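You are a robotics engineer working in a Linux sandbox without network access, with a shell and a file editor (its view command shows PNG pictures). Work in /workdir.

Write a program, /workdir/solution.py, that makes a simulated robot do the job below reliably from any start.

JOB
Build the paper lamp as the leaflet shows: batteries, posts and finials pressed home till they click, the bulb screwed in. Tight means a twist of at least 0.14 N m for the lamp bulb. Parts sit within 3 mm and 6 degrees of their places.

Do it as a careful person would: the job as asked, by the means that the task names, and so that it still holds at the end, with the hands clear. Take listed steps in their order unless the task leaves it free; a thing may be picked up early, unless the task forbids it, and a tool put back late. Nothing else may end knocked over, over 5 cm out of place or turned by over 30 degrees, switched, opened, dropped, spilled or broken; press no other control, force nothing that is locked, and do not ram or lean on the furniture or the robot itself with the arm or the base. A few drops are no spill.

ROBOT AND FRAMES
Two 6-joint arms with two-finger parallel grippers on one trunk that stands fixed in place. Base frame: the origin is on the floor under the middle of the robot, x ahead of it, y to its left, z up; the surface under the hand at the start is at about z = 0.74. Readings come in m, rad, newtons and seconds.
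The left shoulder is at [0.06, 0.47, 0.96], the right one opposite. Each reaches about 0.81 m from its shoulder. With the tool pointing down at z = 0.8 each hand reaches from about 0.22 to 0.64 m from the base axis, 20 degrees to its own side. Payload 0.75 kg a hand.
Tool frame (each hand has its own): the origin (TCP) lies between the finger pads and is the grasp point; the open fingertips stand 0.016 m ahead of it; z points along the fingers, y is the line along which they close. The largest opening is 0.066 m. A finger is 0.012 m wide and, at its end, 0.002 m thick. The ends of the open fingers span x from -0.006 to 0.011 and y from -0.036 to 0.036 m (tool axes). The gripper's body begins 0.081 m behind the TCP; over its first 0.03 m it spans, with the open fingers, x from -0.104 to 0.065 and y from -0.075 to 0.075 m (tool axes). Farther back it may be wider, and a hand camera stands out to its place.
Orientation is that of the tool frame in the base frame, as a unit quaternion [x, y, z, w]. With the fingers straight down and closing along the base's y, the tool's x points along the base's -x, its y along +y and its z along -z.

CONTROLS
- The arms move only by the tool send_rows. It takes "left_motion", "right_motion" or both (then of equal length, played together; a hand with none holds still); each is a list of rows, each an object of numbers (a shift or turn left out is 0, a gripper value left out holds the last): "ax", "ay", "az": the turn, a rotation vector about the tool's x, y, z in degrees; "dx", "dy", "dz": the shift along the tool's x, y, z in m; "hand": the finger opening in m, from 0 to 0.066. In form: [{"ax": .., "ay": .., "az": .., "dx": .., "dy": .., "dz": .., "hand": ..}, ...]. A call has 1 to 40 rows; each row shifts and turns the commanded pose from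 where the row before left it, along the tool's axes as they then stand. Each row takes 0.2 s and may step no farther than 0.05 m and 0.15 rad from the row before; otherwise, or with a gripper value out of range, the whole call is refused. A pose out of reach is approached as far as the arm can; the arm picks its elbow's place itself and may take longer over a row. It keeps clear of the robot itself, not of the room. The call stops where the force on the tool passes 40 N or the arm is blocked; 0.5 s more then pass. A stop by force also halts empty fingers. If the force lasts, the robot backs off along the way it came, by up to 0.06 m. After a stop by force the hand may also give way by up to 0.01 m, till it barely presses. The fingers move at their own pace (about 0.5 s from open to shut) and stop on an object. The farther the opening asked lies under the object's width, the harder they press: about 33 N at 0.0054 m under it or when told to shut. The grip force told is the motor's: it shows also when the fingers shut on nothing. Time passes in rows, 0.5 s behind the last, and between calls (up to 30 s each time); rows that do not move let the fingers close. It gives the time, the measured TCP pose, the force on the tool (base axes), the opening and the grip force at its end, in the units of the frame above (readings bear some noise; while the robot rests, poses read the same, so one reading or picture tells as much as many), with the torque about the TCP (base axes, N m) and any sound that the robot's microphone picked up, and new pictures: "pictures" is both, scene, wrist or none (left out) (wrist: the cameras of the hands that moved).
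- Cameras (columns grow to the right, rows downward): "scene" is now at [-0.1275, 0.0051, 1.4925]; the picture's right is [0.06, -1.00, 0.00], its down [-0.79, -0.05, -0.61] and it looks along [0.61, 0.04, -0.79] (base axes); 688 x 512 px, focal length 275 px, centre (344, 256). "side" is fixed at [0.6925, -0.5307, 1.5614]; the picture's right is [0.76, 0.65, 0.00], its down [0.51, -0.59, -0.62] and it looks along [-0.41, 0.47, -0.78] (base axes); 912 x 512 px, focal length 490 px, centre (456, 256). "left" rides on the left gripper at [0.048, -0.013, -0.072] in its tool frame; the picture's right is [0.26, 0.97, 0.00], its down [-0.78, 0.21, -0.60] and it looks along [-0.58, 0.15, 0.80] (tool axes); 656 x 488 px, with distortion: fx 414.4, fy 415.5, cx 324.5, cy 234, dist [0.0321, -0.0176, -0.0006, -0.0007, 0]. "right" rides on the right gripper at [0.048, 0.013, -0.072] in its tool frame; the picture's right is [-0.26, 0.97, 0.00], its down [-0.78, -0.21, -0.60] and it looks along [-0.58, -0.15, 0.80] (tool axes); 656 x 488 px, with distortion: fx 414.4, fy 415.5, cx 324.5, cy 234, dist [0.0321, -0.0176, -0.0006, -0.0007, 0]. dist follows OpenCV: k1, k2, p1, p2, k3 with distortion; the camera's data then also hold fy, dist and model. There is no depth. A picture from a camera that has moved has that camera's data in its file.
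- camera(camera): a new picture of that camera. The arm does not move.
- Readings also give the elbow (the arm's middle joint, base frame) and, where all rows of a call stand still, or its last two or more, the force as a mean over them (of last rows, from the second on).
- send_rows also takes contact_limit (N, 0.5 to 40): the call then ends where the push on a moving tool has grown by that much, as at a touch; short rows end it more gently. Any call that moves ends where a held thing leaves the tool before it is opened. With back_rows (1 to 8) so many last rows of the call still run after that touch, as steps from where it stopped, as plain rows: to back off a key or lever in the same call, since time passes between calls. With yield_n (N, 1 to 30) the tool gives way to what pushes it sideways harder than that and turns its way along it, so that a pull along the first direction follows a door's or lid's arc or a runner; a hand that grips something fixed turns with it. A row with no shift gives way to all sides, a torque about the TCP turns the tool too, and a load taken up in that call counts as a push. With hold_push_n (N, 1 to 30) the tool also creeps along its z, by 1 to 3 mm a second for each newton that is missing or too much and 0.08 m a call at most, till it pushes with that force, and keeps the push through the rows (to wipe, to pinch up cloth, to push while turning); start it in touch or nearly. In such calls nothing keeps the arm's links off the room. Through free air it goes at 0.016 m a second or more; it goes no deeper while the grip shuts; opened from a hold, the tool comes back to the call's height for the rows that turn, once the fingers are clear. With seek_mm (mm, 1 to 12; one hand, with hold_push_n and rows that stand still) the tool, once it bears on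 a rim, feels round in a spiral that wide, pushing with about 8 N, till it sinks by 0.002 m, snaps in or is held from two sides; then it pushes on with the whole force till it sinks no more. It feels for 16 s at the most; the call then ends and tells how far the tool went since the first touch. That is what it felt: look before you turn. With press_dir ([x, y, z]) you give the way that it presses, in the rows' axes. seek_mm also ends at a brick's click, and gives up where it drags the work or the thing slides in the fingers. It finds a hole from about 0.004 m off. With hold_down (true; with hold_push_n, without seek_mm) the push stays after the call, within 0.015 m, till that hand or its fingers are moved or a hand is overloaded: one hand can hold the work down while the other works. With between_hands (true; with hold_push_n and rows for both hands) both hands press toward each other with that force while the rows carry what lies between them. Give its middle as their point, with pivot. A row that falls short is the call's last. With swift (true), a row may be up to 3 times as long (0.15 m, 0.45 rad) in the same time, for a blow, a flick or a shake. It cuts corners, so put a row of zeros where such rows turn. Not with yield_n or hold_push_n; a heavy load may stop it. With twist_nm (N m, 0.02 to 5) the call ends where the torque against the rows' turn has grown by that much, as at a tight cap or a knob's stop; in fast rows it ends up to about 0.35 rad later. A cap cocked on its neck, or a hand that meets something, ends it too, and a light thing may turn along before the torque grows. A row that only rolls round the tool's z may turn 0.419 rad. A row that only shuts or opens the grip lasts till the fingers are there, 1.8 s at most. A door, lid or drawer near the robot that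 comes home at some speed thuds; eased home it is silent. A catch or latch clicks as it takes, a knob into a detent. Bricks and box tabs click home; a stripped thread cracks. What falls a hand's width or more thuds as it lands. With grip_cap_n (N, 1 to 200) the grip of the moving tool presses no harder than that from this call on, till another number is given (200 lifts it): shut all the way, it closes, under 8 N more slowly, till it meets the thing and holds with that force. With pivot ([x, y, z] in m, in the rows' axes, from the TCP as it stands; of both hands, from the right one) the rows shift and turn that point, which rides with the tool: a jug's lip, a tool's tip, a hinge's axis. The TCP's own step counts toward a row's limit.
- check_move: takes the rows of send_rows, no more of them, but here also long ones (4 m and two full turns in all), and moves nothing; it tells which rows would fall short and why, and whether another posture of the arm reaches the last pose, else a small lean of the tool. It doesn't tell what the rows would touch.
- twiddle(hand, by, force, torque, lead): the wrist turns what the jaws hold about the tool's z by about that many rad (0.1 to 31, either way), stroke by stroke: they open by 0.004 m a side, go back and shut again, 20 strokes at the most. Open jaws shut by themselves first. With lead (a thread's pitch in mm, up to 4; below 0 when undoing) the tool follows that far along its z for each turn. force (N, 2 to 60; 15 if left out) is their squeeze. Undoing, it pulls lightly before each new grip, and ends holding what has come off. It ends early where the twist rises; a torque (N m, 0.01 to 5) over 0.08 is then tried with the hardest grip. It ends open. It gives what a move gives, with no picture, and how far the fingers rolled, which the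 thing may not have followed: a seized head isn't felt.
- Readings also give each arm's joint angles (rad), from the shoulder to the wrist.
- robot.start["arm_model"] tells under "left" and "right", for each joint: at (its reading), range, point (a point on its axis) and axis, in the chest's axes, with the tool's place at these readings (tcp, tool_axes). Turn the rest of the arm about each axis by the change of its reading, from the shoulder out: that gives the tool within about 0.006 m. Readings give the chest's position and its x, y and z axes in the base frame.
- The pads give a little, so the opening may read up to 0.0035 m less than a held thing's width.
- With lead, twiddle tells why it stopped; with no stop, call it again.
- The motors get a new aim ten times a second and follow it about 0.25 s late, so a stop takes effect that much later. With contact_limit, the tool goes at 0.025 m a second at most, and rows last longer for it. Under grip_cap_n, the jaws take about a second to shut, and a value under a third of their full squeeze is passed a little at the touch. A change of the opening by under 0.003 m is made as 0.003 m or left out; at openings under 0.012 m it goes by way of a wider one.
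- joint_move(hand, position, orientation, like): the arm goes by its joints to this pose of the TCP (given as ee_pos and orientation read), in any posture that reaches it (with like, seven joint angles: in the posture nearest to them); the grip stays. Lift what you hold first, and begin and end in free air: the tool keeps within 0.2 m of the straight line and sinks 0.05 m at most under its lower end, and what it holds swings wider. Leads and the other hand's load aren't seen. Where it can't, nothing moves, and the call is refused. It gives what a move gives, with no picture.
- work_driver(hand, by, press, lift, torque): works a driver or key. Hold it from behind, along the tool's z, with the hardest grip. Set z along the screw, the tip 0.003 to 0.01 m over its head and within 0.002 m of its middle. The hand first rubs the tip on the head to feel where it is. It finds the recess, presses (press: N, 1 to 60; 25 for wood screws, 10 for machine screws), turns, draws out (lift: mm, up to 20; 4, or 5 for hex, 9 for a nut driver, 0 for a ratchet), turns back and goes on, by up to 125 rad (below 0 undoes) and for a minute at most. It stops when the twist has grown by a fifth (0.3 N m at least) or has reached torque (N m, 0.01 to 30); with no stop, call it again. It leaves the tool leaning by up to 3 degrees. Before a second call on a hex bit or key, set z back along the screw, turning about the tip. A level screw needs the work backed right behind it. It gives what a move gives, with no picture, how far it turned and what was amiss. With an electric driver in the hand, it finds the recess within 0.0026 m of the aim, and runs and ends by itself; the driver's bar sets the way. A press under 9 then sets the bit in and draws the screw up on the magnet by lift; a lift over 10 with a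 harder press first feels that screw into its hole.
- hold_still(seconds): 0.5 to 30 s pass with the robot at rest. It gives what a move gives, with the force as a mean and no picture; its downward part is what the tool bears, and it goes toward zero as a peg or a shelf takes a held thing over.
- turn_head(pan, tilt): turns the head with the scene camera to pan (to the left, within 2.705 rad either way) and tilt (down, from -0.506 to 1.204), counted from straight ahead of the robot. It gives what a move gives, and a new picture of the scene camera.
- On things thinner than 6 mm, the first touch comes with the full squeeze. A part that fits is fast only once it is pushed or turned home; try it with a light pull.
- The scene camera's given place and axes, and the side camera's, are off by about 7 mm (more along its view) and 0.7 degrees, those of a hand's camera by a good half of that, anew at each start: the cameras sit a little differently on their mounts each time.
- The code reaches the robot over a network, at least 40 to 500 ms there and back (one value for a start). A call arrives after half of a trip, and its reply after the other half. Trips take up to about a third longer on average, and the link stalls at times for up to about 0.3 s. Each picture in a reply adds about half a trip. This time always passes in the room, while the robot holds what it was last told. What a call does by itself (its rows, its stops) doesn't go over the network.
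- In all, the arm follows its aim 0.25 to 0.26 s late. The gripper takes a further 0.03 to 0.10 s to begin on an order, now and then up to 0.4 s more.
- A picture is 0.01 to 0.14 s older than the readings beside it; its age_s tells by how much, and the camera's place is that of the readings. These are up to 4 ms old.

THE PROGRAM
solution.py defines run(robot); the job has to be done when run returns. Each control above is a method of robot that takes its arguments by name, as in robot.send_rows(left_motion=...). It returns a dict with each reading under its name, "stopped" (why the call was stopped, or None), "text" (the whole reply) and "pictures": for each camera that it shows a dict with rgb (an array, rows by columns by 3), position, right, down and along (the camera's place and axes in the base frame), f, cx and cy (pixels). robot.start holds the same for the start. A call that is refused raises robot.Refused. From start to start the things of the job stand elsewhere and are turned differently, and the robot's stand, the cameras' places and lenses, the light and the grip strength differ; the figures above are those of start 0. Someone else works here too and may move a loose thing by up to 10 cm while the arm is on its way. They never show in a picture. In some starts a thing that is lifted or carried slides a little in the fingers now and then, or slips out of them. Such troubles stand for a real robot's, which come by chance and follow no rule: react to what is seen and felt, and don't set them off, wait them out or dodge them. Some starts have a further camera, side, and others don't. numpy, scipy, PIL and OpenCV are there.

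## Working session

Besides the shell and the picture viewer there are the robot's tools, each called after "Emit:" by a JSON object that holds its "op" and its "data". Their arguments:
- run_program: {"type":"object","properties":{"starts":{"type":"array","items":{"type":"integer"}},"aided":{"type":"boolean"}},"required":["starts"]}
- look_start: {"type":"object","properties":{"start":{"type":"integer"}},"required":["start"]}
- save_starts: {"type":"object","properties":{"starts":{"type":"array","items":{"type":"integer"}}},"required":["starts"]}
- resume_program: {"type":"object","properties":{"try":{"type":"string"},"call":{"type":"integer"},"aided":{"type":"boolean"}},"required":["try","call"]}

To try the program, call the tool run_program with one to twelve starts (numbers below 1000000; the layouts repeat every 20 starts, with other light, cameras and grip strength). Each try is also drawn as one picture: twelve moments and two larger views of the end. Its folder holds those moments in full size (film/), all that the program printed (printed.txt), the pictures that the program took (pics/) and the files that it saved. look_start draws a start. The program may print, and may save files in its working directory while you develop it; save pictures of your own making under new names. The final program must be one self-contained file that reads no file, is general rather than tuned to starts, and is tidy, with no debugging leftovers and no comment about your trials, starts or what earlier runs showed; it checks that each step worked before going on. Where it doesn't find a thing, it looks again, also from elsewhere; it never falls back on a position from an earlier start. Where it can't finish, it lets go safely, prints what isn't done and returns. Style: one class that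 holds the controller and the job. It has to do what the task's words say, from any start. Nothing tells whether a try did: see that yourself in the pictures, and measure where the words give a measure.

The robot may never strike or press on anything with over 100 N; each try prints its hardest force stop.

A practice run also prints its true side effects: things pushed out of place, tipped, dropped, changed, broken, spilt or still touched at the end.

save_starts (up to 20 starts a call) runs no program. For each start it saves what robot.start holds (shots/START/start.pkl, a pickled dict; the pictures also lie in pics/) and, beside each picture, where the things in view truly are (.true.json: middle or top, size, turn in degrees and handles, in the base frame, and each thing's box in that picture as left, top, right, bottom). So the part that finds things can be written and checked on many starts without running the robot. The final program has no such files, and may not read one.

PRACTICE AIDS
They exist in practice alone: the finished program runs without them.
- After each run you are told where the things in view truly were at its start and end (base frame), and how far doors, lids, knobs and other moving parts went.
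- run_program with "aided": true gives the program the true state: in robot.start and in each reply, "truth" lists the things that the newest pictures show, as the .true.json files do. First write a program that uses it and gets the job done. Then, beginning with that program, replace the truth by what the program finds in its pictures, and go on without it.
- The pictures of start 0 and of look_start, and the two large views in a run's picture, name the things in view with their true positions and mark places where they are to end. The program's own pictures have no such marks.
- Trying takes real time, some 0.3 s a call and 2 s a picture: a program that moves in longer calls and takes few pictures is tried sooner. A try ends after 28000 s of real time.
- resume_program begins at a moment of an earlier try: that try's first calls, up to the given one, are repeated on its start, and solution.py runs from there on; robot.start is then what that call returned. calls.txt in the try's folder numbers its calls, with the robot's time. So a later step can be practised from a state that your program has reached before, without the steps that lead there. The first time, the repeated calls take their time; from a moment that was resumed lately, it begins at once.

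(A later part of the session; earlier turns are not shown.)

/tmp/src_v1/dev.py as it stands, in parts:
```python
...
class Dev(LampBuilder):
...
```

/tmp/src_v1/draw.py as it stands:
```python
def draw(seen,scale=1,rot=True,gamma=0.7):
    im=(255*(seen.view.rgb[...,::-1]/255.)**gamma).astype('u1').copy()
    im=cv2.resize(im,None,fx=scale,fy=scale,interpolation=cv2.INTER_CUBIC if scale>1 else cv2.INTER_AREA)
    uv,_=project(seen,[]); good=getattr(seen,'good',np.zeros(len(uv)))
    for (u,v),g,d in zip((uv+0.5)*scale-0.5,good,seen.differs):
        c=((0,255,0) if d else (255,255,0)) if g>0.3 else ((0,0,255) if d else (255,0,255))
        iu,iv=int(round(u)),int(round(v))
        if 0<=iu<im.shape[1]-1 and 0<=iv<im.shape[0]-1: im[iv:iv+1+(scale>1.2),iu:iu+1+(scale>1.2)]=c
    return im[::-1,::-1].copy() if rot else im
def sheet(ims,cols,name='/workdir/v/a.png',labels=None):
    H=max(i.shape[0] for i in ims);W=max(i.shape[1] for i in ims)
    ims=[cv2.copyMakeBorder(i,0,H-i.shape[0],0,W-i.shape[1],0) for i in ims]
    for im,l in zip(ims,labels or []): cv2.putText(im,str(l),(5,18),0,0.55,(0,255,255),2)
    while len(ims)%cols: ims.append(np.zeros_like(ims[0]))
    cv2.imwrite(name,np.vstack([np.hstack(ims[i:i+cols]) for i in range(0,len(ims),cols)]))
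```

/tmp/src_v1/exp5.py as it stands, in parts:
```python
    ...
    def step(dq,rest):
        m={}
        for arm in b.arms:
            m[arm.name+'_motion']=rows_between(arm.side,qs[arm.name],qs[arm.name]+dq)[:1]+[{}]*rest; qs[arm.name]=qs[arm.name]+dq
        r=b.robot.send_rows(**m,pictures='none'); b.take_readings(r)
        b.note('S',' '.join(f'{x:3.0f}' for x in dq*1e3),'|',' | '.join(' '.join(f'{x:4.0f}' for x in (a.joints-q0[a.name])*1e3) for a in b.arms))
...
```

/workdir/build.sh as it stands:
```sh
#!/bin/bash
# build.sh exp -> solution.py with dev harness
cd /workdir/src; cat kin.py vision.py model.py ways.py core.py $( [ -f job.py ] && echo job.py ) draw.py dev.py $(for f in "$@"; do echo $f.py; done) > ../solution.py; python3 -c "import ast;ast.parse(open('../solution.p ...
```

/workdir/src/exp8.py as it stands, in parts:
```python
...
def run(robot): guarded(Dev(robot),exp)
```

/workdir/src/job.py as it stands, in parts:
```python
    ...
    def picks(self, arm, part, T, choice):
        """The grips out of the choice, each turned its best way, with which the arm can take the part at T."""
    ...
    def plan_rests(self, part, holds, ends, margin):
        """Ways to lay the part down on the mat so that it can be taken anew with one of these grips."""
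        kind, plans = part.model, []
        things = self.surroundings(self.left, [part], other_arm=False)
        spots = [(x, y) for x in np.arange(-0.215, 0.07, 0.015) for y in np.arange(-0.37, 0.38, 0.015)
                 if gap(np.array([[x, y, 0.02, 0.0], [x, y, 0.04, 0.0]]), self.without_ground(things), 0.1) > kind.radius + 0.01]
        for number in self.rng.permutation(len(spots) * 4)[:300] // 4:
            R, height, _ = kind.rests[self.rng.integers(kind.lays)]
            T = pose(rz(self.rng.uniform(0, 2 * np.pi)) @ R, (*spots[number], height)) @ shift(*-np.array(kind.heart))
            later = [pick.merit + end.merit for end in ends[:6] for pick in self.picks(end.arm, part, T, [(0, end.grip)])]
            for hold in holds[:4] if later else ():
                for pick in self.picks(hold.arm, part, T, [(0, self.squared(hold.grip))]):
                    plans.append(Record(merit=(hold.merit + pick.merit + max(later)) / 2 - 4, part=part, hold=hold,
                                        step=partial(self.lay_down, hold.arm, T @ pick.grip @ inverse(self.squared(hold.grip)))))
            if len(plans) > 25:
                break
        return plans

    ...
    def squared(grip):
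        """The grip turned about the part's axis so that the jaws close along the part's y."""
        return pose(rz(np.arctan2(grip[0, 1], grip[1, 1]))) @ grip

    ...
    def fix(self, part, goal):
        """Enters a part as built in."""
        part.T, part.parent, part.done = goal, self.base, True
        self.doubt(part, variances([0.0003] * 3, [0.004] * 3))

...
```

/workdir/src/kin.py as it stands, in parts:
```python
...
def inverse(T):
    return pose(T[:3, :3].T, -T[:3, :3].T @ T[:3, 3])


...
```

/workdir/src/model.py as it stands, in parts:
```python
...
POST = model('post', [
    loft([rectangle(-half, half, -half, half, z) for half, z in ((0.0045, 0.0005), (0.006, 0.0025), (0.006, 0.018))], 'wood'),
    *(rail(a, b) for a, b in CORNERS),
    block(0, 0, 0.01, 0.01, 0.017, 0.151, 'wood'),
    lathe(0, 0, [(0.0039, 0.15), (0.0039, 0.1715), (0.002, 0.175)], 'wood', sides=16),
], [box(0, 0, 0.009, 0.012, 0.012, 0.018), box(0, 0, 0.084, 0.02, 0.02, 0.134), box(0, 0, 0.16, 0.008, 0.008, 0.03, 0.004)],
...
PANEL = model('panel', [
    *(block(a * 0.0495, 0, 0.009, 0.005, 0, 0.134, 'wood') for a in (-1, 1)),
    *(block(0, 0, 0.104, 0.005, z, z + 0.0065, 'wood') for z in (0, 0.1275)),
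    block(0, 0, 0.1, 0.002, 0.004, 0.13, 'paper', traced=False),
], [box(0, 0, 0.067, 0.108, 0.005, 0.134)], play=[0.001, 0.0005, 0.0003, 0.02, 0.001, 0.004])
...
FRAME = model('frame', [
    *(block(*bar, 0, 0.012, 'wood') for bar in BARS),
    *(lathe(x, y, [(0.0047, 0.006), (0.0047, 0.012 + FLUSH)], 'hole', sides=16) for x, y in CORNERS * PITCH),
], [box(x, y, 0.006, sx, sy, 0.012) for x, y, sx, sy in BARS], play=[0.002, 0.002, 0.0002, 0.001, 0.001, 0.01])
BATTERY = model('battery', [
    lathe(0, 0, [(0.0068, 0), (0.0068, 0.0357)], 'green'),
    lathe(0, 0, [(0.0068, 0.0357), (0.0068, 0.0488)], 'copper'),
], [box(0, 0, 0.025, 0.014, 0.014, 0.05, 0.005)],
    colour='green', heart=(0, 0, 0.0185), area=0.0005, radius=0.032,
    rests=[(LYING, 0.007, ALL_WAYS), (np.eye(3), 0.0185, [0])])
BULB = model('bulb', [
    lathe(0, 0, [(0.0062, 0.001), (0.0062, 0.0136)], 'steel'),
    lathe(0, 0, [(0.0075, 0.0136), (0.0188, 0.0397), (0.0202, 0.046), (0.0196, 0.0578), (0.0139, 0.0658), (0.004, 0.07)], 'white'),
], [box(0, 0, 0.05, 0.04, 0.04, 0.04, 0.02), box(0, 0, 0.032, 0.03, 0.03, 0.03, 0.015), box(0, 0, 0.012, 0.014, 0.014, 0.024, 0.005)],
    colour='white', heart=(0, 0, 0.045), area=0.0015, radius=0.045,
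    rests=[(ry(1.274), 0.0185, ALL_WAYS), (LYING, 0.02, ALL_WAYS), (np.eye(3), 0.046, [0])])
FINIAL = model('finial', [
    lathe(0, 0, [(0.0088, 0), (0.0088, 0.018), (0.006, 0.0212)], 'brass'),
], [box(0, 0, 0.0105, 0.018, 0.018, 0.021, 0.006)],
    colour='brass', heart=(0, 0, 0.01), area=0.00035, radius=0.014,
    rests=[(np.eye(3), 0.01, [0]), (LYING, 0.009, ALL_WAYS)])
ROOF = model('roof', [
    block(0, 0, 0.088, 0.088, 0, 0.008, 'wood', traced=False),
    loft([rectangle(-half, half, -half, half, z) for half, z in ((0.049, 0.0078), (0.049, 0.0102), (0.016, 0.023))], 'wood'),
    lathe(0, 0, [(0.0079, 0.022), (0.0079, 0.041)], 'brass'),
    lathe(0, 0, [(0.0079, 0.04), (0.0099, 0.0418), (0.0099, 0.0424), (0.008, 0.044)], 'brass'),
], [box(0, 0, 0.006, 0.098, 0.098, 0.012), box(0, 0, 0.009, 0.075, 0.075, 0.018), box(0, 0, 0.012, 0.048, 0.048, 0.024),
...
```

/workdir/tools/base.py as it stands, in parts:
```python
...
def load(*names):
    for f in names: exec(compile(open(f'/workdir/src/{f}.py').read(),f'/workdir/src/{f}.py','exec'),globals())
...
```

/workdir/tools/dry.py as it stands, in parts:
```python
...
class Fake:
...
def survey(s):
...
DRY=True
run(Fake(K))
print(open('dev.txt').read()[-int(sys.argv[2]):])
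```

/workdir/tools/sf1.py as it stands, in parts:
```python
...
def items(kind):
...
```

```bash
cd /workdir && cat src/vision.py
```

```text
# ---------------------------------------------------------------- solid models and their edges in pictures

# Each material's colour beside the mat's (log red/blue, log green excess, log brightness), and how far it strays.
MATERIALS = {
    'any': ((0.43, 0.01, -0.2), (0.4, 0.1, 0.6)),
    'mat': ((0.0, 0.0, 0.0), (0.06, 0.02, 0.3)),
    'table': ((0.25, 0.06, 0.23), (0.08, 0.05, 0.28)),
    'wood': ((0.74, -0.07, -0.66), (0.26, 0.03, 0.35)),
    'pine': ((0.77, 0.05, -0.55), (0.17, 0.03, 0.38)),
    'hole': ((0.95, -0.08, -1.75), (0.35, 0.07, 0.6)),
    'white': ((0.34, 0.02, 0.3), (0.08, 0.018, 0.3)),
    'paper': ((0.52, 0.04, -0.15), (0.12, 0.03, 0.45)),
    'brass': ((1.15, 0.28, -0.55), (0.45, 0.12, 0.45)),
    'label': ((0.93, 0.2, -0.08), (0.17, 0.06, 0.22)),
    'green': ((-0.03, 0.52, -0.5), (0.13, 0.15, 0.3)),
    'copper': ((1.0, 0.1, -0.5), (0.38, 0.08, 0.45)),
    'steel': ((0.3, 0.01, -0.45), (0.12, 0.03, 0.5)),
    'finger': ((0.29, 0.0, -1.2), (0.12, 0.03, 0.38)),
}
MATERIAL = {name: i for i, name in enumerate(MATERIALS)}
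COLOUR, SPREAD = (np.array(part) for part in zip(*MATERIALS.values()))


def loft(rings, material, traced=True, spacing=0.00213):
    """A convex solid through a stack of like polygons, with sample points along its edges."""
    rings = np.asarray(rings, float)
    k, n = rings.shape[:2]
    ahead = np.roll(rings, -1, 1)
    normals = np.cross(ahead[1:] - rings[:-1], rings[1:] - ahead[:-1]).reshape(-1, 3)
    anchors = ((rings[:-1] + rings[1:] + ahead[:-1] + ahead[1:]) / 4).reshape(-1, 3)
    caps = [np.cross(rings[j] - rings[j].mean(0), ahead[j] - rings[j].mean(0)).sum(0) for j in (0, -1)]
    normals, anchors = np.vstack([normals, caps]), np.vstack([anchors, rings[[0, -1]].mean(1)])
    normals *= np.sign(((anchors - rings.mean((0, 1))) * normals).sum(1))[:, None]
    normals /= np.linalg.norm(normals, axis=1)[:, None]
    planes = np.c_[normals, -(normals * anchors).sum(1)]
    sides = np.arange((k - 1) * n).reshape(k - 1, n)
    stack = np.vstack([np.full(n, sides.size), sides, np.full(n, sides.size + 1)])
    first = np.r_[np.roll(sides, 1, 1).ravel(), stack[:-1].ravel()]
    second = np.r_[sides.ravel(), stack[1:].ravel()]
    start = np.vstack([rings[:-1].reshape(-1, 3), rings.reshape(-1, 3)])
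    span = np.vstack([rings[1:].reshape(-1, 3), ahead.reshape(-1, 3)]) - start
    length = np.linalg.norm(span, axis=1)
    count = np.ceil(length / spacing).astype(int) * traced
    edge = np.repeat(np.arange(len(count)), count)
    part = (np.arange(len(edge)) - (np.cumsum(count) - count)[edge] + 0.5) / count[edge]
    return Record(planes=planes, corners=rings.reshape(-1, 3), material=MATERIAL[material],
                  points=start[edge] + part[:, None] * span[edge], steps=span[edge] / count[edge, None],
                  faces=np.stack([planes[first[edge]], planes[second[edge]]], 1))


def rectangle(x0, x1, y0, y1, z):
    return [(x0, y0, z), (x1, y0, z), (x1, y1, z), (x0, y1, z)]


def block(x, y, sx, sy, z0, z1, material, **options):
    return loft([rectangle(x - sx / 2, x + sx / 2, y - sy / 2, y + sy / 2, z) for z in (z0, z1)], material, **options)


def lathe(x, y, profile, material, sides=24, **options):
    """A convex solid of revolution from (radius, height) pairs."""
    turn = np.arange(sides) * 2 * np.pi / sides
    grow = 2 / (1 + np.cos(np.pi / sides))
    return loft([np.c_[x + grow * r * np.cos(turn), y + grow * r * np.sin(turn), np.full(sides, z)]
                 for r, z in profile], material, **options)


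def shape(solids):
    faces = np.concatenate([s.faces for s in solids])
    return Record(solids=solids, points=np.concatenate([s.points for s in solids]), faces=faces,
                  steps=np.concatenate([s.steps for s in solids]),
                  crease=(faces[:, 0, :3] * faces[:, 1, :3]).sum(1) < 0.8)


def node(T=None, parent=None, model=None):
    """A frame that rides on another, and the rigid thing that it carries."""
    return Record(T=np.eye(4) if T is None else T, parent=parent, model=model, slot=None)


def placed(frame):
    return frame.T if frame.parent is None else placed(frame.parent) @ frame.T


def among(thing, things):
    return any(thing is other for other in things)


def rides_on(frame, carrier):
    return frame is not None and (frame is carrier or rides_on(frame.parent, carrier))


def make_view(picture, camera):
    """A picture freed of distortion, with the frame of its camera."""
    rgb = picture['rgb'].astype(np.float32)
    K = np.array([[picture['f'], 0, picture['cx']], [0, picture.get('fy', picture['f']), picture['cy']], [0, 0, 1]])
    K[:2, 2] -= 0.5
    if 'dist' in picture:
        maps = cv2.initUndistortRectifyMap(K, np.asarray(picture['dist'], float), None, K, rgb.shape[1::-1], cv2.CV_32FC1)
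        rgb = cv2.remap(rgb, *maps, cv2.INTER_CUBIC, borderMode=cv2.BORDER_REPLICATE).clip(0, 255)
    r, g, b = np.log(cv2.GaussianBlur(rgb, (0, 0), 0.9) + 6).transpose(2, 0, 1)
    return Record(rgb=rgb, tone=np.dstack([r - b, g - (r + b) / 2, (r + g + b) / 3]), camera=camera,
                  f=K.diagonal()[:2].copy(), centre=K[:2, 2], size=np.array(rgb.shape[1::-1]))


def pixels(view, points):
    """Pixel places of points that are given in the camera's frame."""
    return points[..., :2] / np.maximum(points[..., 2:], 1e-4) * view.f + view.centre


def cast(view, bodies, uv):
    """Depth, material, face normal and body number of what the model shows at these pixels."""
    rays = np.c_[(uv - view.centre) / view.f, np.ones(len(uv))]
    depth, material = np.full(len(uv), 9.0), np.zeros(len(uv), int)
    normal, owner = np.zeros((len(uv), 3)), np.full(len(uv), -1)
    to_camera = inverse(placed(view.camera))
    u, v = uv[:, 0].copy(), uv[:, 1].copy()
    for number, body in enumerate(bodies):
        T = to_camera @ placed(body)
        for solid in body.model.solids:
            corners = apply(T, solid.corners)
            if corners[:, 2].max() < 0.005:
                continue
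            if corners[:, 2].min() < 0.005:
                near = np.arange(len(uv))
            else:
                outline = pixels(view, corners)
                low, high = outline.min(0), outline.max(0)
                if (high < 0).any() or (low > view.size).any():
                    continue
                near = np.flatnonzero((u >= low[0]) & (u <= high[0]) & (v >= low[1]) & (v <= high[1]))
            if not len(near):
                continue
            n = solid.planes[:, :3] @ T[:3, :3].T
            slope = rays[near] @ n.T
            reach = (n @ T[:3, 3] - solid.planes[:, 3]) / np.where(np.abs(slope) < 1e-12, 1e-12, slope)
            entries = np.where(slope < 0, reach, -9.0)
            face = entries.argmax(1)
            entry = entries[np.arange(len(near)), face]
            hit = (entry < np.where(slope < 0, 9.0, reach).min(1)) & (entry > 0) & (entry < depth[near])
            near = near[hit]
            depth[near], material[near], normal[near], owner[near] = entry[hit], solid.material, n[face[hit]], number
    return depth, material, normal, owner


def edges(view, bodies, traced):
    """The edges of the traced bodies that the view should show, with the material on either side."""
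    to_camera = inverse(placed(view.camera))
    found = [[np.zeros((0, *size), kind) for size, kind in (((), int), ((3,), float), ((3,), float), ((2,), float), ((2,), float))]]
    for number, body in enumerate(bodies):
        if not among(body, traced):
            continue
        T, model = to_camera @ placed(body), body.model
        front = model.faces @ np.r_[inverse(T)[:3, 3], 1] > 0
        index = np.flatnonzero((front[:, 0] != front[:, 1]) | (front[:, 0] & model.crease))
        points = apply(T, model.points[index])
        uv = pixels(view, points)
        along = pixels(view, points + model.steps[index] @ T[:3, :3].T) - uv
        keep = (points[:, 2] > 0.02) & (uv > 5).all(1) & (uv < view.size - 6).all(1) & (np.hypot(*along.T) > 0.25)
        found.append([a[keep] for a in (np.full(len(index), number), model.points[index], points, uv, along)])
    body, local, points, uv, along = (np.concatenate(part) for part in zip(*found))
    length = np.hypot(*along.T)
    normal = np.c_[-along[:, 1], along[:, 0]] / length[:, None]
    shifts = (0, 1.5, -1.5, 3.5, -3.5)
    depth, material, face, owner = (a.reshape(len(shifts), len(uv), *a.shape[1:]) for a in
                                    cast(view, bodies, np.vstack([uv + s * normal for s in shifts])))
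    z = points[:, 2]
    bend = (face[1] * face[2]).sum(1) < 0.75
    differs = material[1] != material[2]
    hidden = (owner[1:] != body) & (depth[1:] < z - 0.012)
    keep = (depth[0] > z - 0.0008) & ~hidden.any(0) & (differs | bend | (np.abs(depth[1] - depth[2]) > 0.008))
    keep &= (owner[1] == body) | (owner[2] == body)
    wide = (material[3] == material[1]) & (material[4] == material[2])
    weight = np.minimum(length / 4, 1.0) * np.where(differs, 1.0, 0.4) * np.where(wide, 1.0, 0.5)
    gap = COLOUR[material[1]] - COLOUR[material[2]]
    probe = gap / (SPREAD[material[1]] ** 2 + SPREAD[material[2]] ** 2)
    probe /= np.maximum((probe * gap).sum(1), 1e-9)[:, None]
    blind = (material[1:3] == MATERIAL['any']).any(0)
    return Record(view=view, bodies=bodies, body=body[keep], local=local[keep], normal=normal[keep],
                  weight=weight[keep], probe=probe[keep], differs=differs[keep], blind=blind[keep])


def project(seen, free):
    """Where the edge points fall in the picture, and how they move with each free frame."""
    view = seen.view
    world = np.zeros((len(seen.body), 3))
    for number in np.unique(seen.body):
        world[seen.body == number] = apply(placed(seen.bodies[number]), seen.local[seen.body == number])
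    C = placed(view.camera)
    points = apply(inverse(C), world)
    z = np.maximum(points[:, 2], 1e-3)
    lens = (C[:3, :2].T[None] - (points[:, :2] / z[:, None])[:, :, None] * C[:3, 2]) * (view.f / z[:, None])[:, :, None]
    J = np.zeros((len(z), 2, 6 * len(free)))
    for k, frame in enumerate(free):
        sign = np.array([rides_on(b, frame) for b in seen.bodies], float)[seen.body] - rides_on(view.camera, frame)
        F = placed(frame)
        J[:, :, 6 * k:6 * k + 3] = lens @ F[:3, :3]
        J[:, :, 6 * k + 3:6 * k + 6] = np.cross((world - F[:3, 3])[:, None], lens) @ F[:3, :3]
        J[:, :, 6 * k:6 * k + 6] *= sign[:, None, None]
    return pixels(view, points), J


def sample(image, uv):
    """The image at any array of pixel places."""
    flat = uv.reshape(-1, 2).astype(np.float32)
    rows = np.pad(flat, ((0, -len(flat) % 1024), (0, 0))).reshape(-1, 1024, 2)
    if not len(flat):
        return np.zeros(uv.shape[:-1] + image.shape[2:], np.float32)
    values = cv2.remap(image, rows, None, cv2.INTER_LINEAR, borderMode=cv2.BORDER_REPLICATE)
    return values.reshape(-1, *image.shape[2:])[:len(flat)].reshape(uv.shape[:-1] + image.shape[2:])


def contrast(tone, uv, seen, pick, reach):
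    """How much of the expected change of colour is there across the picked edges at these places, up to 1."""
    change = sample(tone, uv + reach * seen.normal[pick]) - sample(tone, uv - reach * seen.normal[pick])
    expected = (change * seen.probe[pick]).sum(-1)
    return np.clip(np.where(seen.blind[pick], 0.7 * np.abs(expected).clip(0, 0.8), expected), -0.3, 0.8) / 0.8


def match(seen, uv, reach):
    """For each edge point the offsets along its normal of the three best edges nearby, and their merit."""
    t = np.arange(-reach - 2.5, reach + 2.6, 0.5)
    line = uv[:, None] + t[None, :, None] * seen.normal[:, None]
    side = np.c_[seen.normal[:, 1], -seen.normal[:, 0]][:, None] * 1.2
    rgb = sum(sample(seen.view.rgb, line + k * side) for k in (-1, 0, 1)) / 3
    tone = sample(seen.view.tone, line)
    slope = np.linalg.norm(rgb[:, 3:] + rgb[:, 2:-1] - rgb[:, 1:-2] - rgb[:, :-3], axis=2)
    slope = (slope[:, 1:] + slope[:, :-1])[:, 2:-2] / 4
    level = rgb[:, 4:-4].mean(2)
    agree = ((tone[:, 8:] - tone[:, :-8]) * seen.probe[:, None]).sum(2)
    merit = np.clip((slope - 2.5) / (0.1 * level + 5), 0, 1)
    merit *= np.where(seen.differs[:, None], np.clip((agree - 0.08) / 0.35, 0.6 * seen.blind[:, None], 1), 0.8)
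    before, here, after = slope[:, :-2], slope[:, 1:-1], slope[:, 2:]
    merit = merit[:, 1:-1] * ((here > before) & (here >= after))
    merit *= np.sqrt(np.minimum(here / (0.6 * (here * (merit > 0)).max(1, keepdims=True) + 1e-6), 1))
    place = t[5:-5] + 0.25 * (before - after) / np.minimum(before - 2 * here + after, -1e-6)
    best = np.argsort(-merit, 1)[:, :3]
    return np.take_along_axis(np.where(merit > 0, place, 0), best, 1), np.take_along_axis(merit, best, 1)


def search(sights, free, covariance, rng):
    """Moves the free frames to the best match of colour edges within their uncertainty."""
    parts = []
    for seen in sights:
        pick = np.flatnonzero(seen.differs)
        uv, J = project(seen, free)
        pick = pick[np.abs(J[pick]).sum((1, 2)) > 0]
        if len(pick):
            pick = rng.choice(pick, min(len(pick), 350), replace=False, p=seen.weight[pick] / seen.weight[pick].sum())
            parts.append((seen, pick, uv[pick], J[pick]))
    if not parts:
        return
    root = np.linalg.cholesky(covariance)
    moves = np.concatenate([J @ root for *_, J in parts])
    strength, axes = np.linalg.eigh(np.einsum('nia,nib->ab', moves, moves) / len(moves))
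    size = np.sqrt(np.maximum(strength, 1e-9))
    best, width = np.zeros((1, len(size))), np.ones(len(size)) * 1.3
    for blur in (9.0, 5.0, 3.0, 2.0, 1.5):
        if blur > 2 and size.max() < 0.8 * blur:
            continue
        trials = np.vstack([best, best[rng.integers(len(best), size=500)] + rng.normal(size=(500, len(size))) * width])
        score = -0.003 * (trials ** 2).sum(1)
        for seen, pick, uv, J in parts:
            tone = cv2.GaussianBlur(seen.view.tone, (0, 0), blur / 2)
            places = uv + (trials @ (J @ root @ axes).reshape(-1, len(size)).T).reshape(len(trials), -1, 2)
            score += contrast(tone, places, seen, pick, blur).sum(1) / len(moves)
        best, width = trials[np.argsort(-score)[:6]], np.minimum(0.6 * blur / size, 0.5)
    step = root @ axes @ best[0]
    for k, frame in enumerate(free):
        frame.T = frame.T @ nudge(step[6 * k:6 * k + 6])


def fit(scenes, free, start, covariance, reaches=(6, 4, 2.5)):
    """Fits the free frames to the pictures. Each scene is (view, bodies in it, bodies whose edges count)."""
    prior = np.linalg.inv(covariance)
    for turn, reach in enumerate(reaches):
        if turn != 1:
            sights = [edges(*scene) for scene in scenes]
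        rows, places, merits, weights = [], [], [], []
        for seen in sights:
            uv, J = project(seen, free)
            place, merit = match(seen, uv, reach)
            rows.append(np.einsum('ni,nia->na', seen.normal, J))
            places.append(place), merits.append(merit), weights.append(seen.weight)
        A, place, merit, weight = (np.concatenate(part) for part in (rows, places, merits, weights))
        drift = np.concatenate([offset(T, frame.T) for T, frame in zip(start, free)])
        step, every = np.zeros(len(drift)), np.arange(len(A))
        for scale in np.geomspace(reach * 0.6, max(reach * 0.25, 0.7), 8):
            error = place - (A @ step)[:, None]
            trust = merit / (1 + (error / scale) ** 2) ** 2
            choice = trust.argmax(1)
            w = weight * trust[every, choice] * 0.25
            information = (A.T * w) @ A + prior
            step = np.linalg.solve(information, (A.T * w) @ place[every, choice] - prior @ drift)
        for k, frame in enumerate(free):
            frame.T = frame.T @ nudge(step[6 * k:6 * k + 6])
    miss = place[every, choice] - A @ step
    good = merit[every, choice] * (np.abs(miss) < 1.3)
    for seen, part in zip(sights, np.split(np.c_[miss, good], np.cumsum([len(s.body) for s in sights])[:-1])):
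        seen.miss, seen.good = part.T
    return Record(sights=sights, covariance=np.linalg.inv(information))


def support(result, bodies=None):
    """The share of these bodies' colour edges that the pictures bear out, and the amount of such edges."""
    total = found = 0.0
    for seen in result.sights:
        chosen = np.array([bodies is None or among(body, bodies) for body in seen.bodies])[seen.body]
        weight = seen.weight * chosen * seen.differs
        total, found = total + weight.sum(), found + weight @ seen.good
    return found / max(total, 1e-9), total


def unlikeness(view, uv):
    """How badly the colour at these pixels suits each material."""
    strays = (sample(view.tone, uv)[..., None, :] - view.balance - COLOUR) / SPREAD
    return (strays ** 2).sum(-1) / 2 + np.log(SPREAD).sum(1)


def surround(view, bodies, spot, radius):
    """The pixels round a spot, with what the model shows there so far."""
    middle = apply(inverse(placed(view.camera)), spot)
    steps = np.linspace(-1, 1, 56) * radius / middle[2] * view.f[0] * np.linalg.norm(middle) / middle[2]
    uv = pixels(view, middle) + np.stack(np.meshgrid(steps, steps), -1).reshape(-1, 2)
    depth, material, _, _ = cast(view, bodies, uv)
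    depth[(uv < 0).any(1) | (uv > view.size - 1).any(1)] = 0
    cost = unlikeness(view, uv)
    cost = np.minimum(cost - cost.min(1, keepdims=True), 4) / 4
    return Record(view=view, uv=uv, depth=depth, cost=cost, plain=cost[np.arange(len(uv)), material])


def explains(patch, body):
    """How many pixels of a patch a further body explains, less those against it; how many show it; how many could."""
    depth, material, _, owner = cast(patch.view, [body], patch.uv)
    shown = np.flatnonzero(depth < patch.depth)
    return (patch.plain[shown] - patch.cost[shown, material[shown]]).sum(), len(shown), (owner == 0).sum()


def climb(merit, x, steps):
    """The best place near x by a search along the axes with shrinking steps, and its merit."""
    best = merit(x)
    for scale in (1, 1, 1, 0.5, 0.5, 0.25):
        for step in np.diag(steps * scale)[steps > 0]:
            best, x = max([(best, x)] + [(merit(y), y) for y in (x + step, x - step)], key=lambda pair: pair[0])
    return x, best
```

View /workdir/start0/pics/000_side.png

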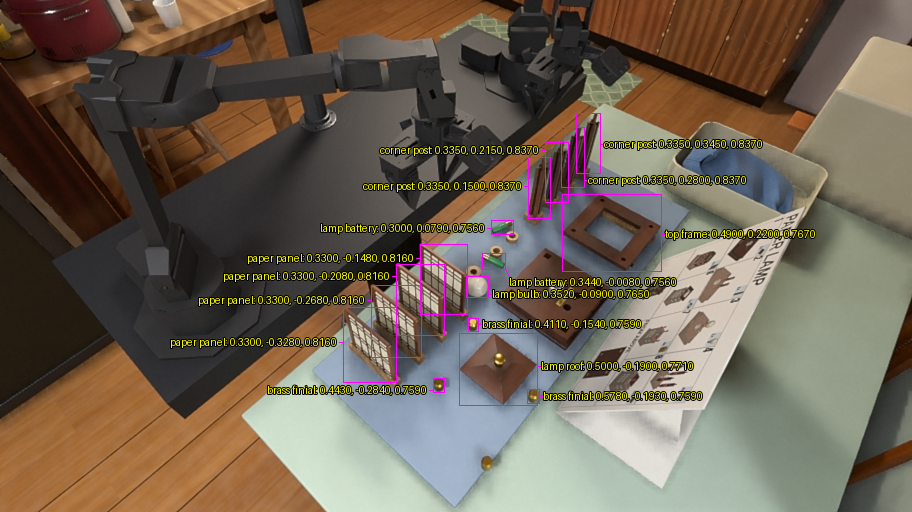

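```bash
cd /workdir && ./build.sh exp8 && time python3 tools/dry.py 0 3000
```

```text
self.travel(arm, self.joints_for(arm, shift(0, 0, 0.03) @ rest @ inverse(part.T)))
    ~~~~~~~~~~~^^^^^^^^^^^^^^^^^^^^^^^^^^^^^^^^^^^^^^^^^^^^^^^^^^^^^^^^^^^^^^^^^^^^^^^
  File "/workdir/solution.py", line 1226, in travel
    raise Trouble('no free way for the arm')
Trouble: no free way for the arm

[2 4] TAKE battery [-0.1819  0.1026  0.007 ] left z [ 0.932   0.     -0.3624] at [-0.0005  0.      0.0412] flip False seat 3.242
[7 14] STEP seat left 1.693
[18 40] TAKE battery [-0.1708 -0.0115  0.007 ] right z [0.9738 0.     0.2272] at [-0.0005  0.      0.0409] flip True lay_down -0.6141
[25 64] STEP lay_down right -1.288
[25 64] Traceback (most recent call last):
  File "/workdir/solution.py", line 1694, in guarded
    try: f(b)
         ~^^^
  File "/workdir/solution.py", line 1702, in exp
    for k in range(len(kind.seats)): b.install(kind,k)
                                     ~~~~~~~~~^^^^^^^^
  File "/workdir/solution.py", line 1621, in install
    self.advance(kind, kind.seats[number])
    ~~~~~~~~~~~~^^^^^^^^^^^^^^^^^^^^^^^^^^
  File "/workdir/solution.py", line 1604, in advance
    return plan.step()
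           ~~~~~~~~~^^
  File "/workdir/solution.py", line 1462, in lay_down
    self.travel(arm, self.joints_for(arm, shift(0, 0, 0.03) @ rest @ inverse(part.T)))
    ~~~~~~~~~~~^^^^^^^^^^^^^^^^^^^^^^^^^^^^^^^^^^^^^^^^^^^^^^^^^^^^^^^^^^^^^^^^^^^^^^^
  File "/workdir/solution.py", line 1226, in travel
    raise Trouble('no free way for the arm')
Trouble: no free way for the arm

[25 64] cpu 17.29 real 16.93 MB 91

real	0m17.368s
user	0m17.265s
sys	0m0.079s
```

```bash
cd /workdir && python3 - <<'E'
s=open('src/job.py').read()
s=s.replace("T @ pick.grip @ inverse(self.squared(hold.grip)))))","T @ pick.grip @ inverse(hold.grip))))")
open('src/job.py','w').write(s)
E
./build.sh exp8 && time python3 -m cProfile -o /tmp/prof tools/dry.py 0 9000; python3 -c "
import pstats;pstats.Stats('/tmp/prof').sort_stats('cumtime').print_stats(28)" | cut -c1-150 | tail -34
```

```text
    ~~~~~~~~~^^^^^^^^
  File "/workdir/solution.py", line 1621, in install
    self.advance(kind, kind.seats[number])
    ~~~~~~~~~~~~^^^^^^^^^^^^^^^^^^^^^^^^^^
  File "/workdir/solution.py", line 1612, in advance
    raise Trouble(f'no {kind.name} is within reach')
Trouble: no bulb is within reach

[2 4] TAKE battery [-0.1819  0.1026  0.007 ] left z [ 0.932   0.     -0.3624] at [-0.0005  0.      0.0412] flip False seat 3.242
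[7 14] STEP seat left 1.693
[18 40] TAKE battery [-0.1708 -0.0115  0.007 ] right z [0.9738 0.     0.2272] at [-0.0005  0.      0.0409] flip True lay_down -0.6141
[25 64] STEP lay_down right -1.288
[31 77] TAKE battery [-0.0074 -0.3517  0.007 ] right z [ 0.8415  0.     -0.5403] at [-0.0004  0.      0.0403] flip False seat 3.563
[37 94] STEP seat right 1.838
[48 121] Traceback (most recent call last):
  File "/workdir/solution.py", line 1694, in guarded
    try: f(b)
         ~^^^
  File "/workdir/solution.py", line 1702, in exp
    for k in range(len(kind.seats)): b.install(kind,k)
                                     ~~~~~~~~~^^^^^^^^
  File "/workdir/solution.py", line 1621, in install
    self.advance(kind, kind.seats[number])
    ~~~~~~~~~~~~^^^^^^^^^^^^^^^^^^^^^^^^^^
  File "/workdir/solution.py", line 1612, in advance
    raise Trouble(f'no {kind.name} is within reach')
Trouble: no bulb is within reach

[48 121] cpu 13.12 real 12.55 MB 94

   Ordered by: cumulative time
   List reduced from 2470 to 28 due to restriction <28>

   ncalls  tottime  percall  cumtime  percall filename:lineno(function)
    378/1    0.003    0.000   13.011   13.011 {built-in method builtins.exec}
        1    0.001    0.001   13.011   13.011 tools/dry.py:1(<module>)
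        1    0.000    0.000   12.550   12.550 /workdir/solution.py:1703(run)
        1    0.000    0.000   12.545   12.545 /workdir/solution.py:1693(guarded)
        1    0.000    0.000   12.539   12.539 /workdir/solution.py:1698(exp)
        3    0.000    0.000   12.502    4.167 /workdir/solution.py:1617(install)
        7    0.000    0.000   12.500    1.786 /workdir/solution.py:1596(advance)
        8    0.004    0.001   10.761    1.345 /workdir/solution.py:1293(plan)
     4261    0.086    0.000    8.915    0.002 /workdir/solution.py:1257(best_pose)
     3423    0.347    0.000    7.449    0.002 /workdir/solution.py:1275(picks)
        3    0.039    0.013    6.791    2.264 /workdir/solution.py:1304(plan_rests)
     7771    0.047    0.000    4.631    0.001 /workdir/solution.py:1157(clearance)
87715/52766    0.028    0.000    4.437    0.000 {built-in method builtins.min}
     9464    0.007    0.000    4.366    0.000 /workdir/solution.py:1270(<genexpr>)
    23925    0.181    0.000    4.234    0.000 /workdir/solution.py:836(joints_for)
      388    0.047    0.000    3.966    0.010 /workdir/solution.py:1286(ending)
    31842    0.098    0.000    2.723    0.000 /workdir/solution.py:829(joint_errors)
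    26320    1.827    0.000    2.352    0.000 /workdir/solution.py:700(gap)
    49122    0.923    0.000    2.274    0.000 /workdir/solution.py:98(chain)
    31842    0.483    0.000    2.099    0.000 /workdir/solution.py:132(weight_torques)
     3845    0.067    0.000    1.420    0.000 /workdir/solution.py:1132(surroundings)
     7917    0.040    0.000    1.277    0.000 /workdir/solution.py:832(tool_at)
     3845    0.287    0.000    1.236    0.000 /workdir/solution.py:690(obstacles)
    24021    0.552    0.000    0.995    0.000 /workdir/solution.py:121(backward)
   284252    0.368    0.000    0.976    0.000 /workdir/solution.py:45(pose)
   277403    0.637    0.000    0.967    0.000 /workdir/solution.py:28(rz)
  1051379    0.847    0.000    0.847    0.000 {built-in method numpy.array}


real	0m13.135s
user	0m13.174s
sys	0m0.031s
```

```bash
cd /workdir && cat > tools/reach.py <<'E'
# planner coverage: reach.py KIND layouts... (random directions for lying parts)
import sys,re
kindname=sys.argv[1]; Ks=[int(a) for a in sys.argv[2].split(',')]; N=int(sys.argv[3]); sys.argv=['',str(Ks[0]),'0']
src=open('/workdir/tools/dry.py').read().replace('run(Fake(K))','').replace("print(open('dev.txt')","(open('/dev/null')")
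exec(src)
kind=globals()[kindname]
for K in Ks:
  out=[]
  for seed in range(N):
    os.environ['SEED']=str(seed)
    b=Dev(Fake(K)); b.survey()
    order=[BATTERY,BULB,POST,PANEL,FRAME,FINIAL,ROOF]
    for k in order[:[x is kind for x in order].index(True)]:
        for p,seat in zip([p for p in b.parts if p.model is k],k.seats): b.fix(p,seat)
    for part in [p for p in b.parts if p.model is kind]:
        t=time.time()
        holds=[h for arm in b.arms for h in b.picks(arm,part,part.T,kind.grips)]
        plan=b.plan(part,holds,kind.seats[0],0.0025)
        out.append(f"{np.degrees(np.arctan2(part.T[1,2],part.T[0,2])):.0f}:{len(holds)}:{plan.step.func.__name__[0] if plan else 'NONE'}")
  print(K,b.stand[:2,3].round(2),part.T[:3,3].round(3),*out,flush=True)
E
python3 tools/reach.py BULB 0,1,2,3,4,6,7,8,9,10 5 & python3 tools/reach.py BULB 11,12,13,14,15,16,17,18,19 5; wait
```

```text
11 [-0.49  0.  ] [-0.158 -0.078  0.019] 163:2:s -45:0:NONE -143:0:NONE 98:19:s -42:0:NONE
0 [-0.49  0.  ] [-0.17  -0.101  0.006] -13:0:NONE 28:5:s 34:5:s -107:10:l 19:2:s
12 [-0.54  0.  ] [-0.128 -0.06   0.006] 64:2:NONE -18:28:s -118:11:s -172:33:s 71:5:s
1 [-0.49  0.05] [-0.1    0.038  0.006] -78:21:s -68:14:s 38:18:s -74:17:s -126:20:s
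13 [-0.49  0.  ] [-0.123 -0.122  0.006] 94:0:NONE 49:2:s -90:10:NONE -11:0:NONE 64:5:s
2 [-0.49  0.  ] [-0.136 -0.033  0.006] -82:16:l -78:17:l 39:8:s -64:14:l -67:16:l
14 [-0.54 -0.05] [-0.188 -0.029  0.006] -80:10:l 84:14:s 139:31:s -104:12:NONE -94:12:NONE
3 [-0.54  0.  ] [-0.188 -0.019  0.006] -133:41:s 69:22:s -67:26:s 123:24:s 101:27:s
4 [-0.44  0.  ] [-0.207 -0.123  0.006] -21:0:NONE -9:0:NONE -16:0:NONE 15:0:NONE 22:0:NONE
15 [-0.44  0.05] [-0.107 -0.064  0.006] -18:37:s -22:38:s 113:26:s -51:22:s 126:38:s
6 [-0.49 -0.05] [-0.127 -0.047  0.006] 8:39:s 10:41:s -174:40:s 9:41:s 150:48:s
16 [-0.54 -0.05] [-0.169  0.001  0.006] 20:41:s 154:48:s -7:37:s 96:29:s -139:32:s
7 [-0.44  0.  ] [-0.096 -0.023  0.006] 112:0:NONE 101:0:NONE 72:0:NONE -79:0:NONE -101:0:NONE
17 [-0.59  0.  ] [-0.143 -0.036  0.006] 95:4:s 31:8:l -153:10:s 35:6:l 31:8:l
8 [-0.49  0.  ] [-0.142 -0.133  0.006] -117:1:l -106:7:l -178:0:NONE -96:10:l 73:12:s
9 [-0.49  0.  ] [-0.11  -0.128  0.006] -176:0:NONE 151:0:NONE 151:0:NONE 27:0:NONE 167:0:NONE
18 [-0.49  0.  ] [-0.168  0.095  0.006] 2:9:s -2:10:s -11:10:s 136:2:NONE -5:10:s
19 [-0.44 -0.1 ] [-0.109  0.097  0.006] 151:0:NONE -37:2:s 147:0:NONE -164:3:s 168:0:NONE
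10 [-0.54 -0.05] [-0.125 -0.062  0.006] -18:0:NONE 22:0:NONE -4:0:NONE 31:0:NONE -120:6:NONE
```

```bash
cd /workdir && cat > tools/bulbs.py <<'E'
import json,glob,cv2,numpy as np,sys
ims=[]
for k in range(20):
    best=None
    for f in glob.glob(f'shots/{k}/pics/*.true.json'):
        for t in json.load(open(f))['things']:
            if t['name']=='lamp bulb':
                b=t.get('box') or t.get('bbox') or [v for kk,v in t.items() if 'box' in kk][0]
                sz=(b[2]-b[0])*(b[3]-b[1])
                if best is None or sz>best[0]: best=sz,f,b,t
    sz,f,b,t=best
    im=cv2.imread(f.replace('.true.json','.png')); c=int((b[0]+b[2])/2),int((b[1]+b[3])/2); r=int(max(b[2]-b[0],b[3]-b[1])*1.7)
    im=cv2.copyMakeBorder(im,r,r,r,r,0)[c[1]:c[1]+2*r,c[0]:c[0]+2*r]
    im=cv2.resize(im,(260,260),interpolation=cv2.INTER_CUBIC); cv2.putText(im,f"{k} {f.split('_')[-1][:5]}",(4,16),0,0.55,(0,255,255),2); ims.append(im)
    fr=[t for f in glob.glob(f'shots/{k}/pics/*.true.json') for t in json.load(open(f))['things'] if t['name']=='top frame'][0]['centre']
    print(k,np.round([t['centre'][0]-fr[0],t['centre'][1]-fr[1]+0.22],3),t['yaw'],t['tilt'])
cv2.imwrite('v/a.png',np.vstack([np.hstack(ims[i:i+5]) for i in range(0,20,5)]))
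E
python3 tools/bulbs.py
```

```text
0 [-0.138 -0.09 ] 142.0 73Traceback (most recent call last):
  File "/workdir/tools/bulbs.py", line 8, in <module>
    b=t.get('box') or t.get('bbox') or [v for kk,v in t.items() if 'box' in kk][0]
                                       ~~~~~~~~~~~~~~~~~~~~~~~~~~~~~~~~~~~~~~~~^^^
IndexError: list index out of range
```

View /workdir/v/a.png

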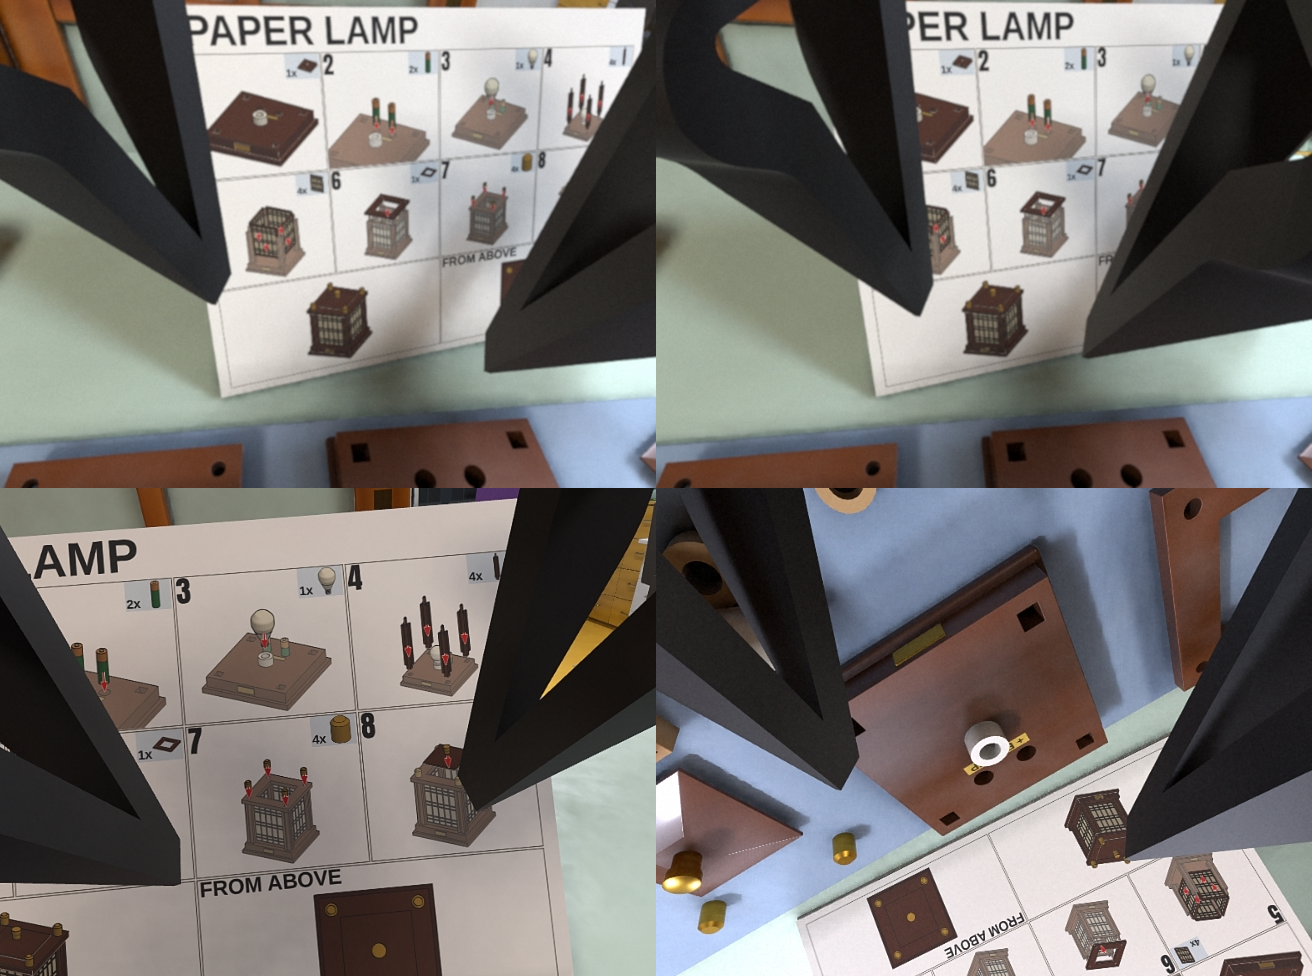

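```bash
cd /workdir && python3 -c "
import json;d=json.load(open('shots/1/pics/000_scene.true.json'));print(d.keys(),[t for t in d['things'] if t['name']=='lamp bulb'])"; python3 - <<'E'
s=open('/workdir/tools/bulbs.py').read()
s=s.replace("""b=t.get('box') or t.get('bbox') or [v for kk,v in t.items() if 'box' in kk][0]""","""b=([v for kk,v in t.items() if 'box' in kk] or [None])[0]
                if b is None: continue""")
open('/workdir/tools/bulbs.py','w').write(s)
E
python3 tools/bulbs.py
```

```text
dict_keys(['time_s', 'things']) [{'name': 'lamp bulb', 'centre': [0.371, -0.039, 0.765], 'size': [0.04, 0.04, 0.07], 'yaw': 29.0, 'tilt': 73, 'foot_top_z': [0.73, 0.8], 'box': [315, 303, 336, 316]}]
0 [-0.138 -0.09 ] 142.0 73
1 [-0.119  0.011] 29.0 73
2 [-0.123 -0.064] 96.0 73
3 [-0.194  0.014] 147.0 73
4 [-0.176 -0.11 ] 162.0 73
5 [-0.155 -0.06 ] -90.0 0Traceback (most recent call last):
  File "/workdir/tools/bulbs.py", line 15, in <module>
    im=cv2.resize(im,(260,260),interpolation=cv2.INTER_CUBIC); cv2.putText(im,f"{k} {f.split('_')[-1][:5]}",(4,16),0,0.55,(0,255,255),2); ims.append(im)
cv2.error: OpenCV(4.12.0) /io/opencv/modules/imgproc/src/resize.cpp:4208: error: (-215:Assertion failed) !ssize.empty() in function 'resize'
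```

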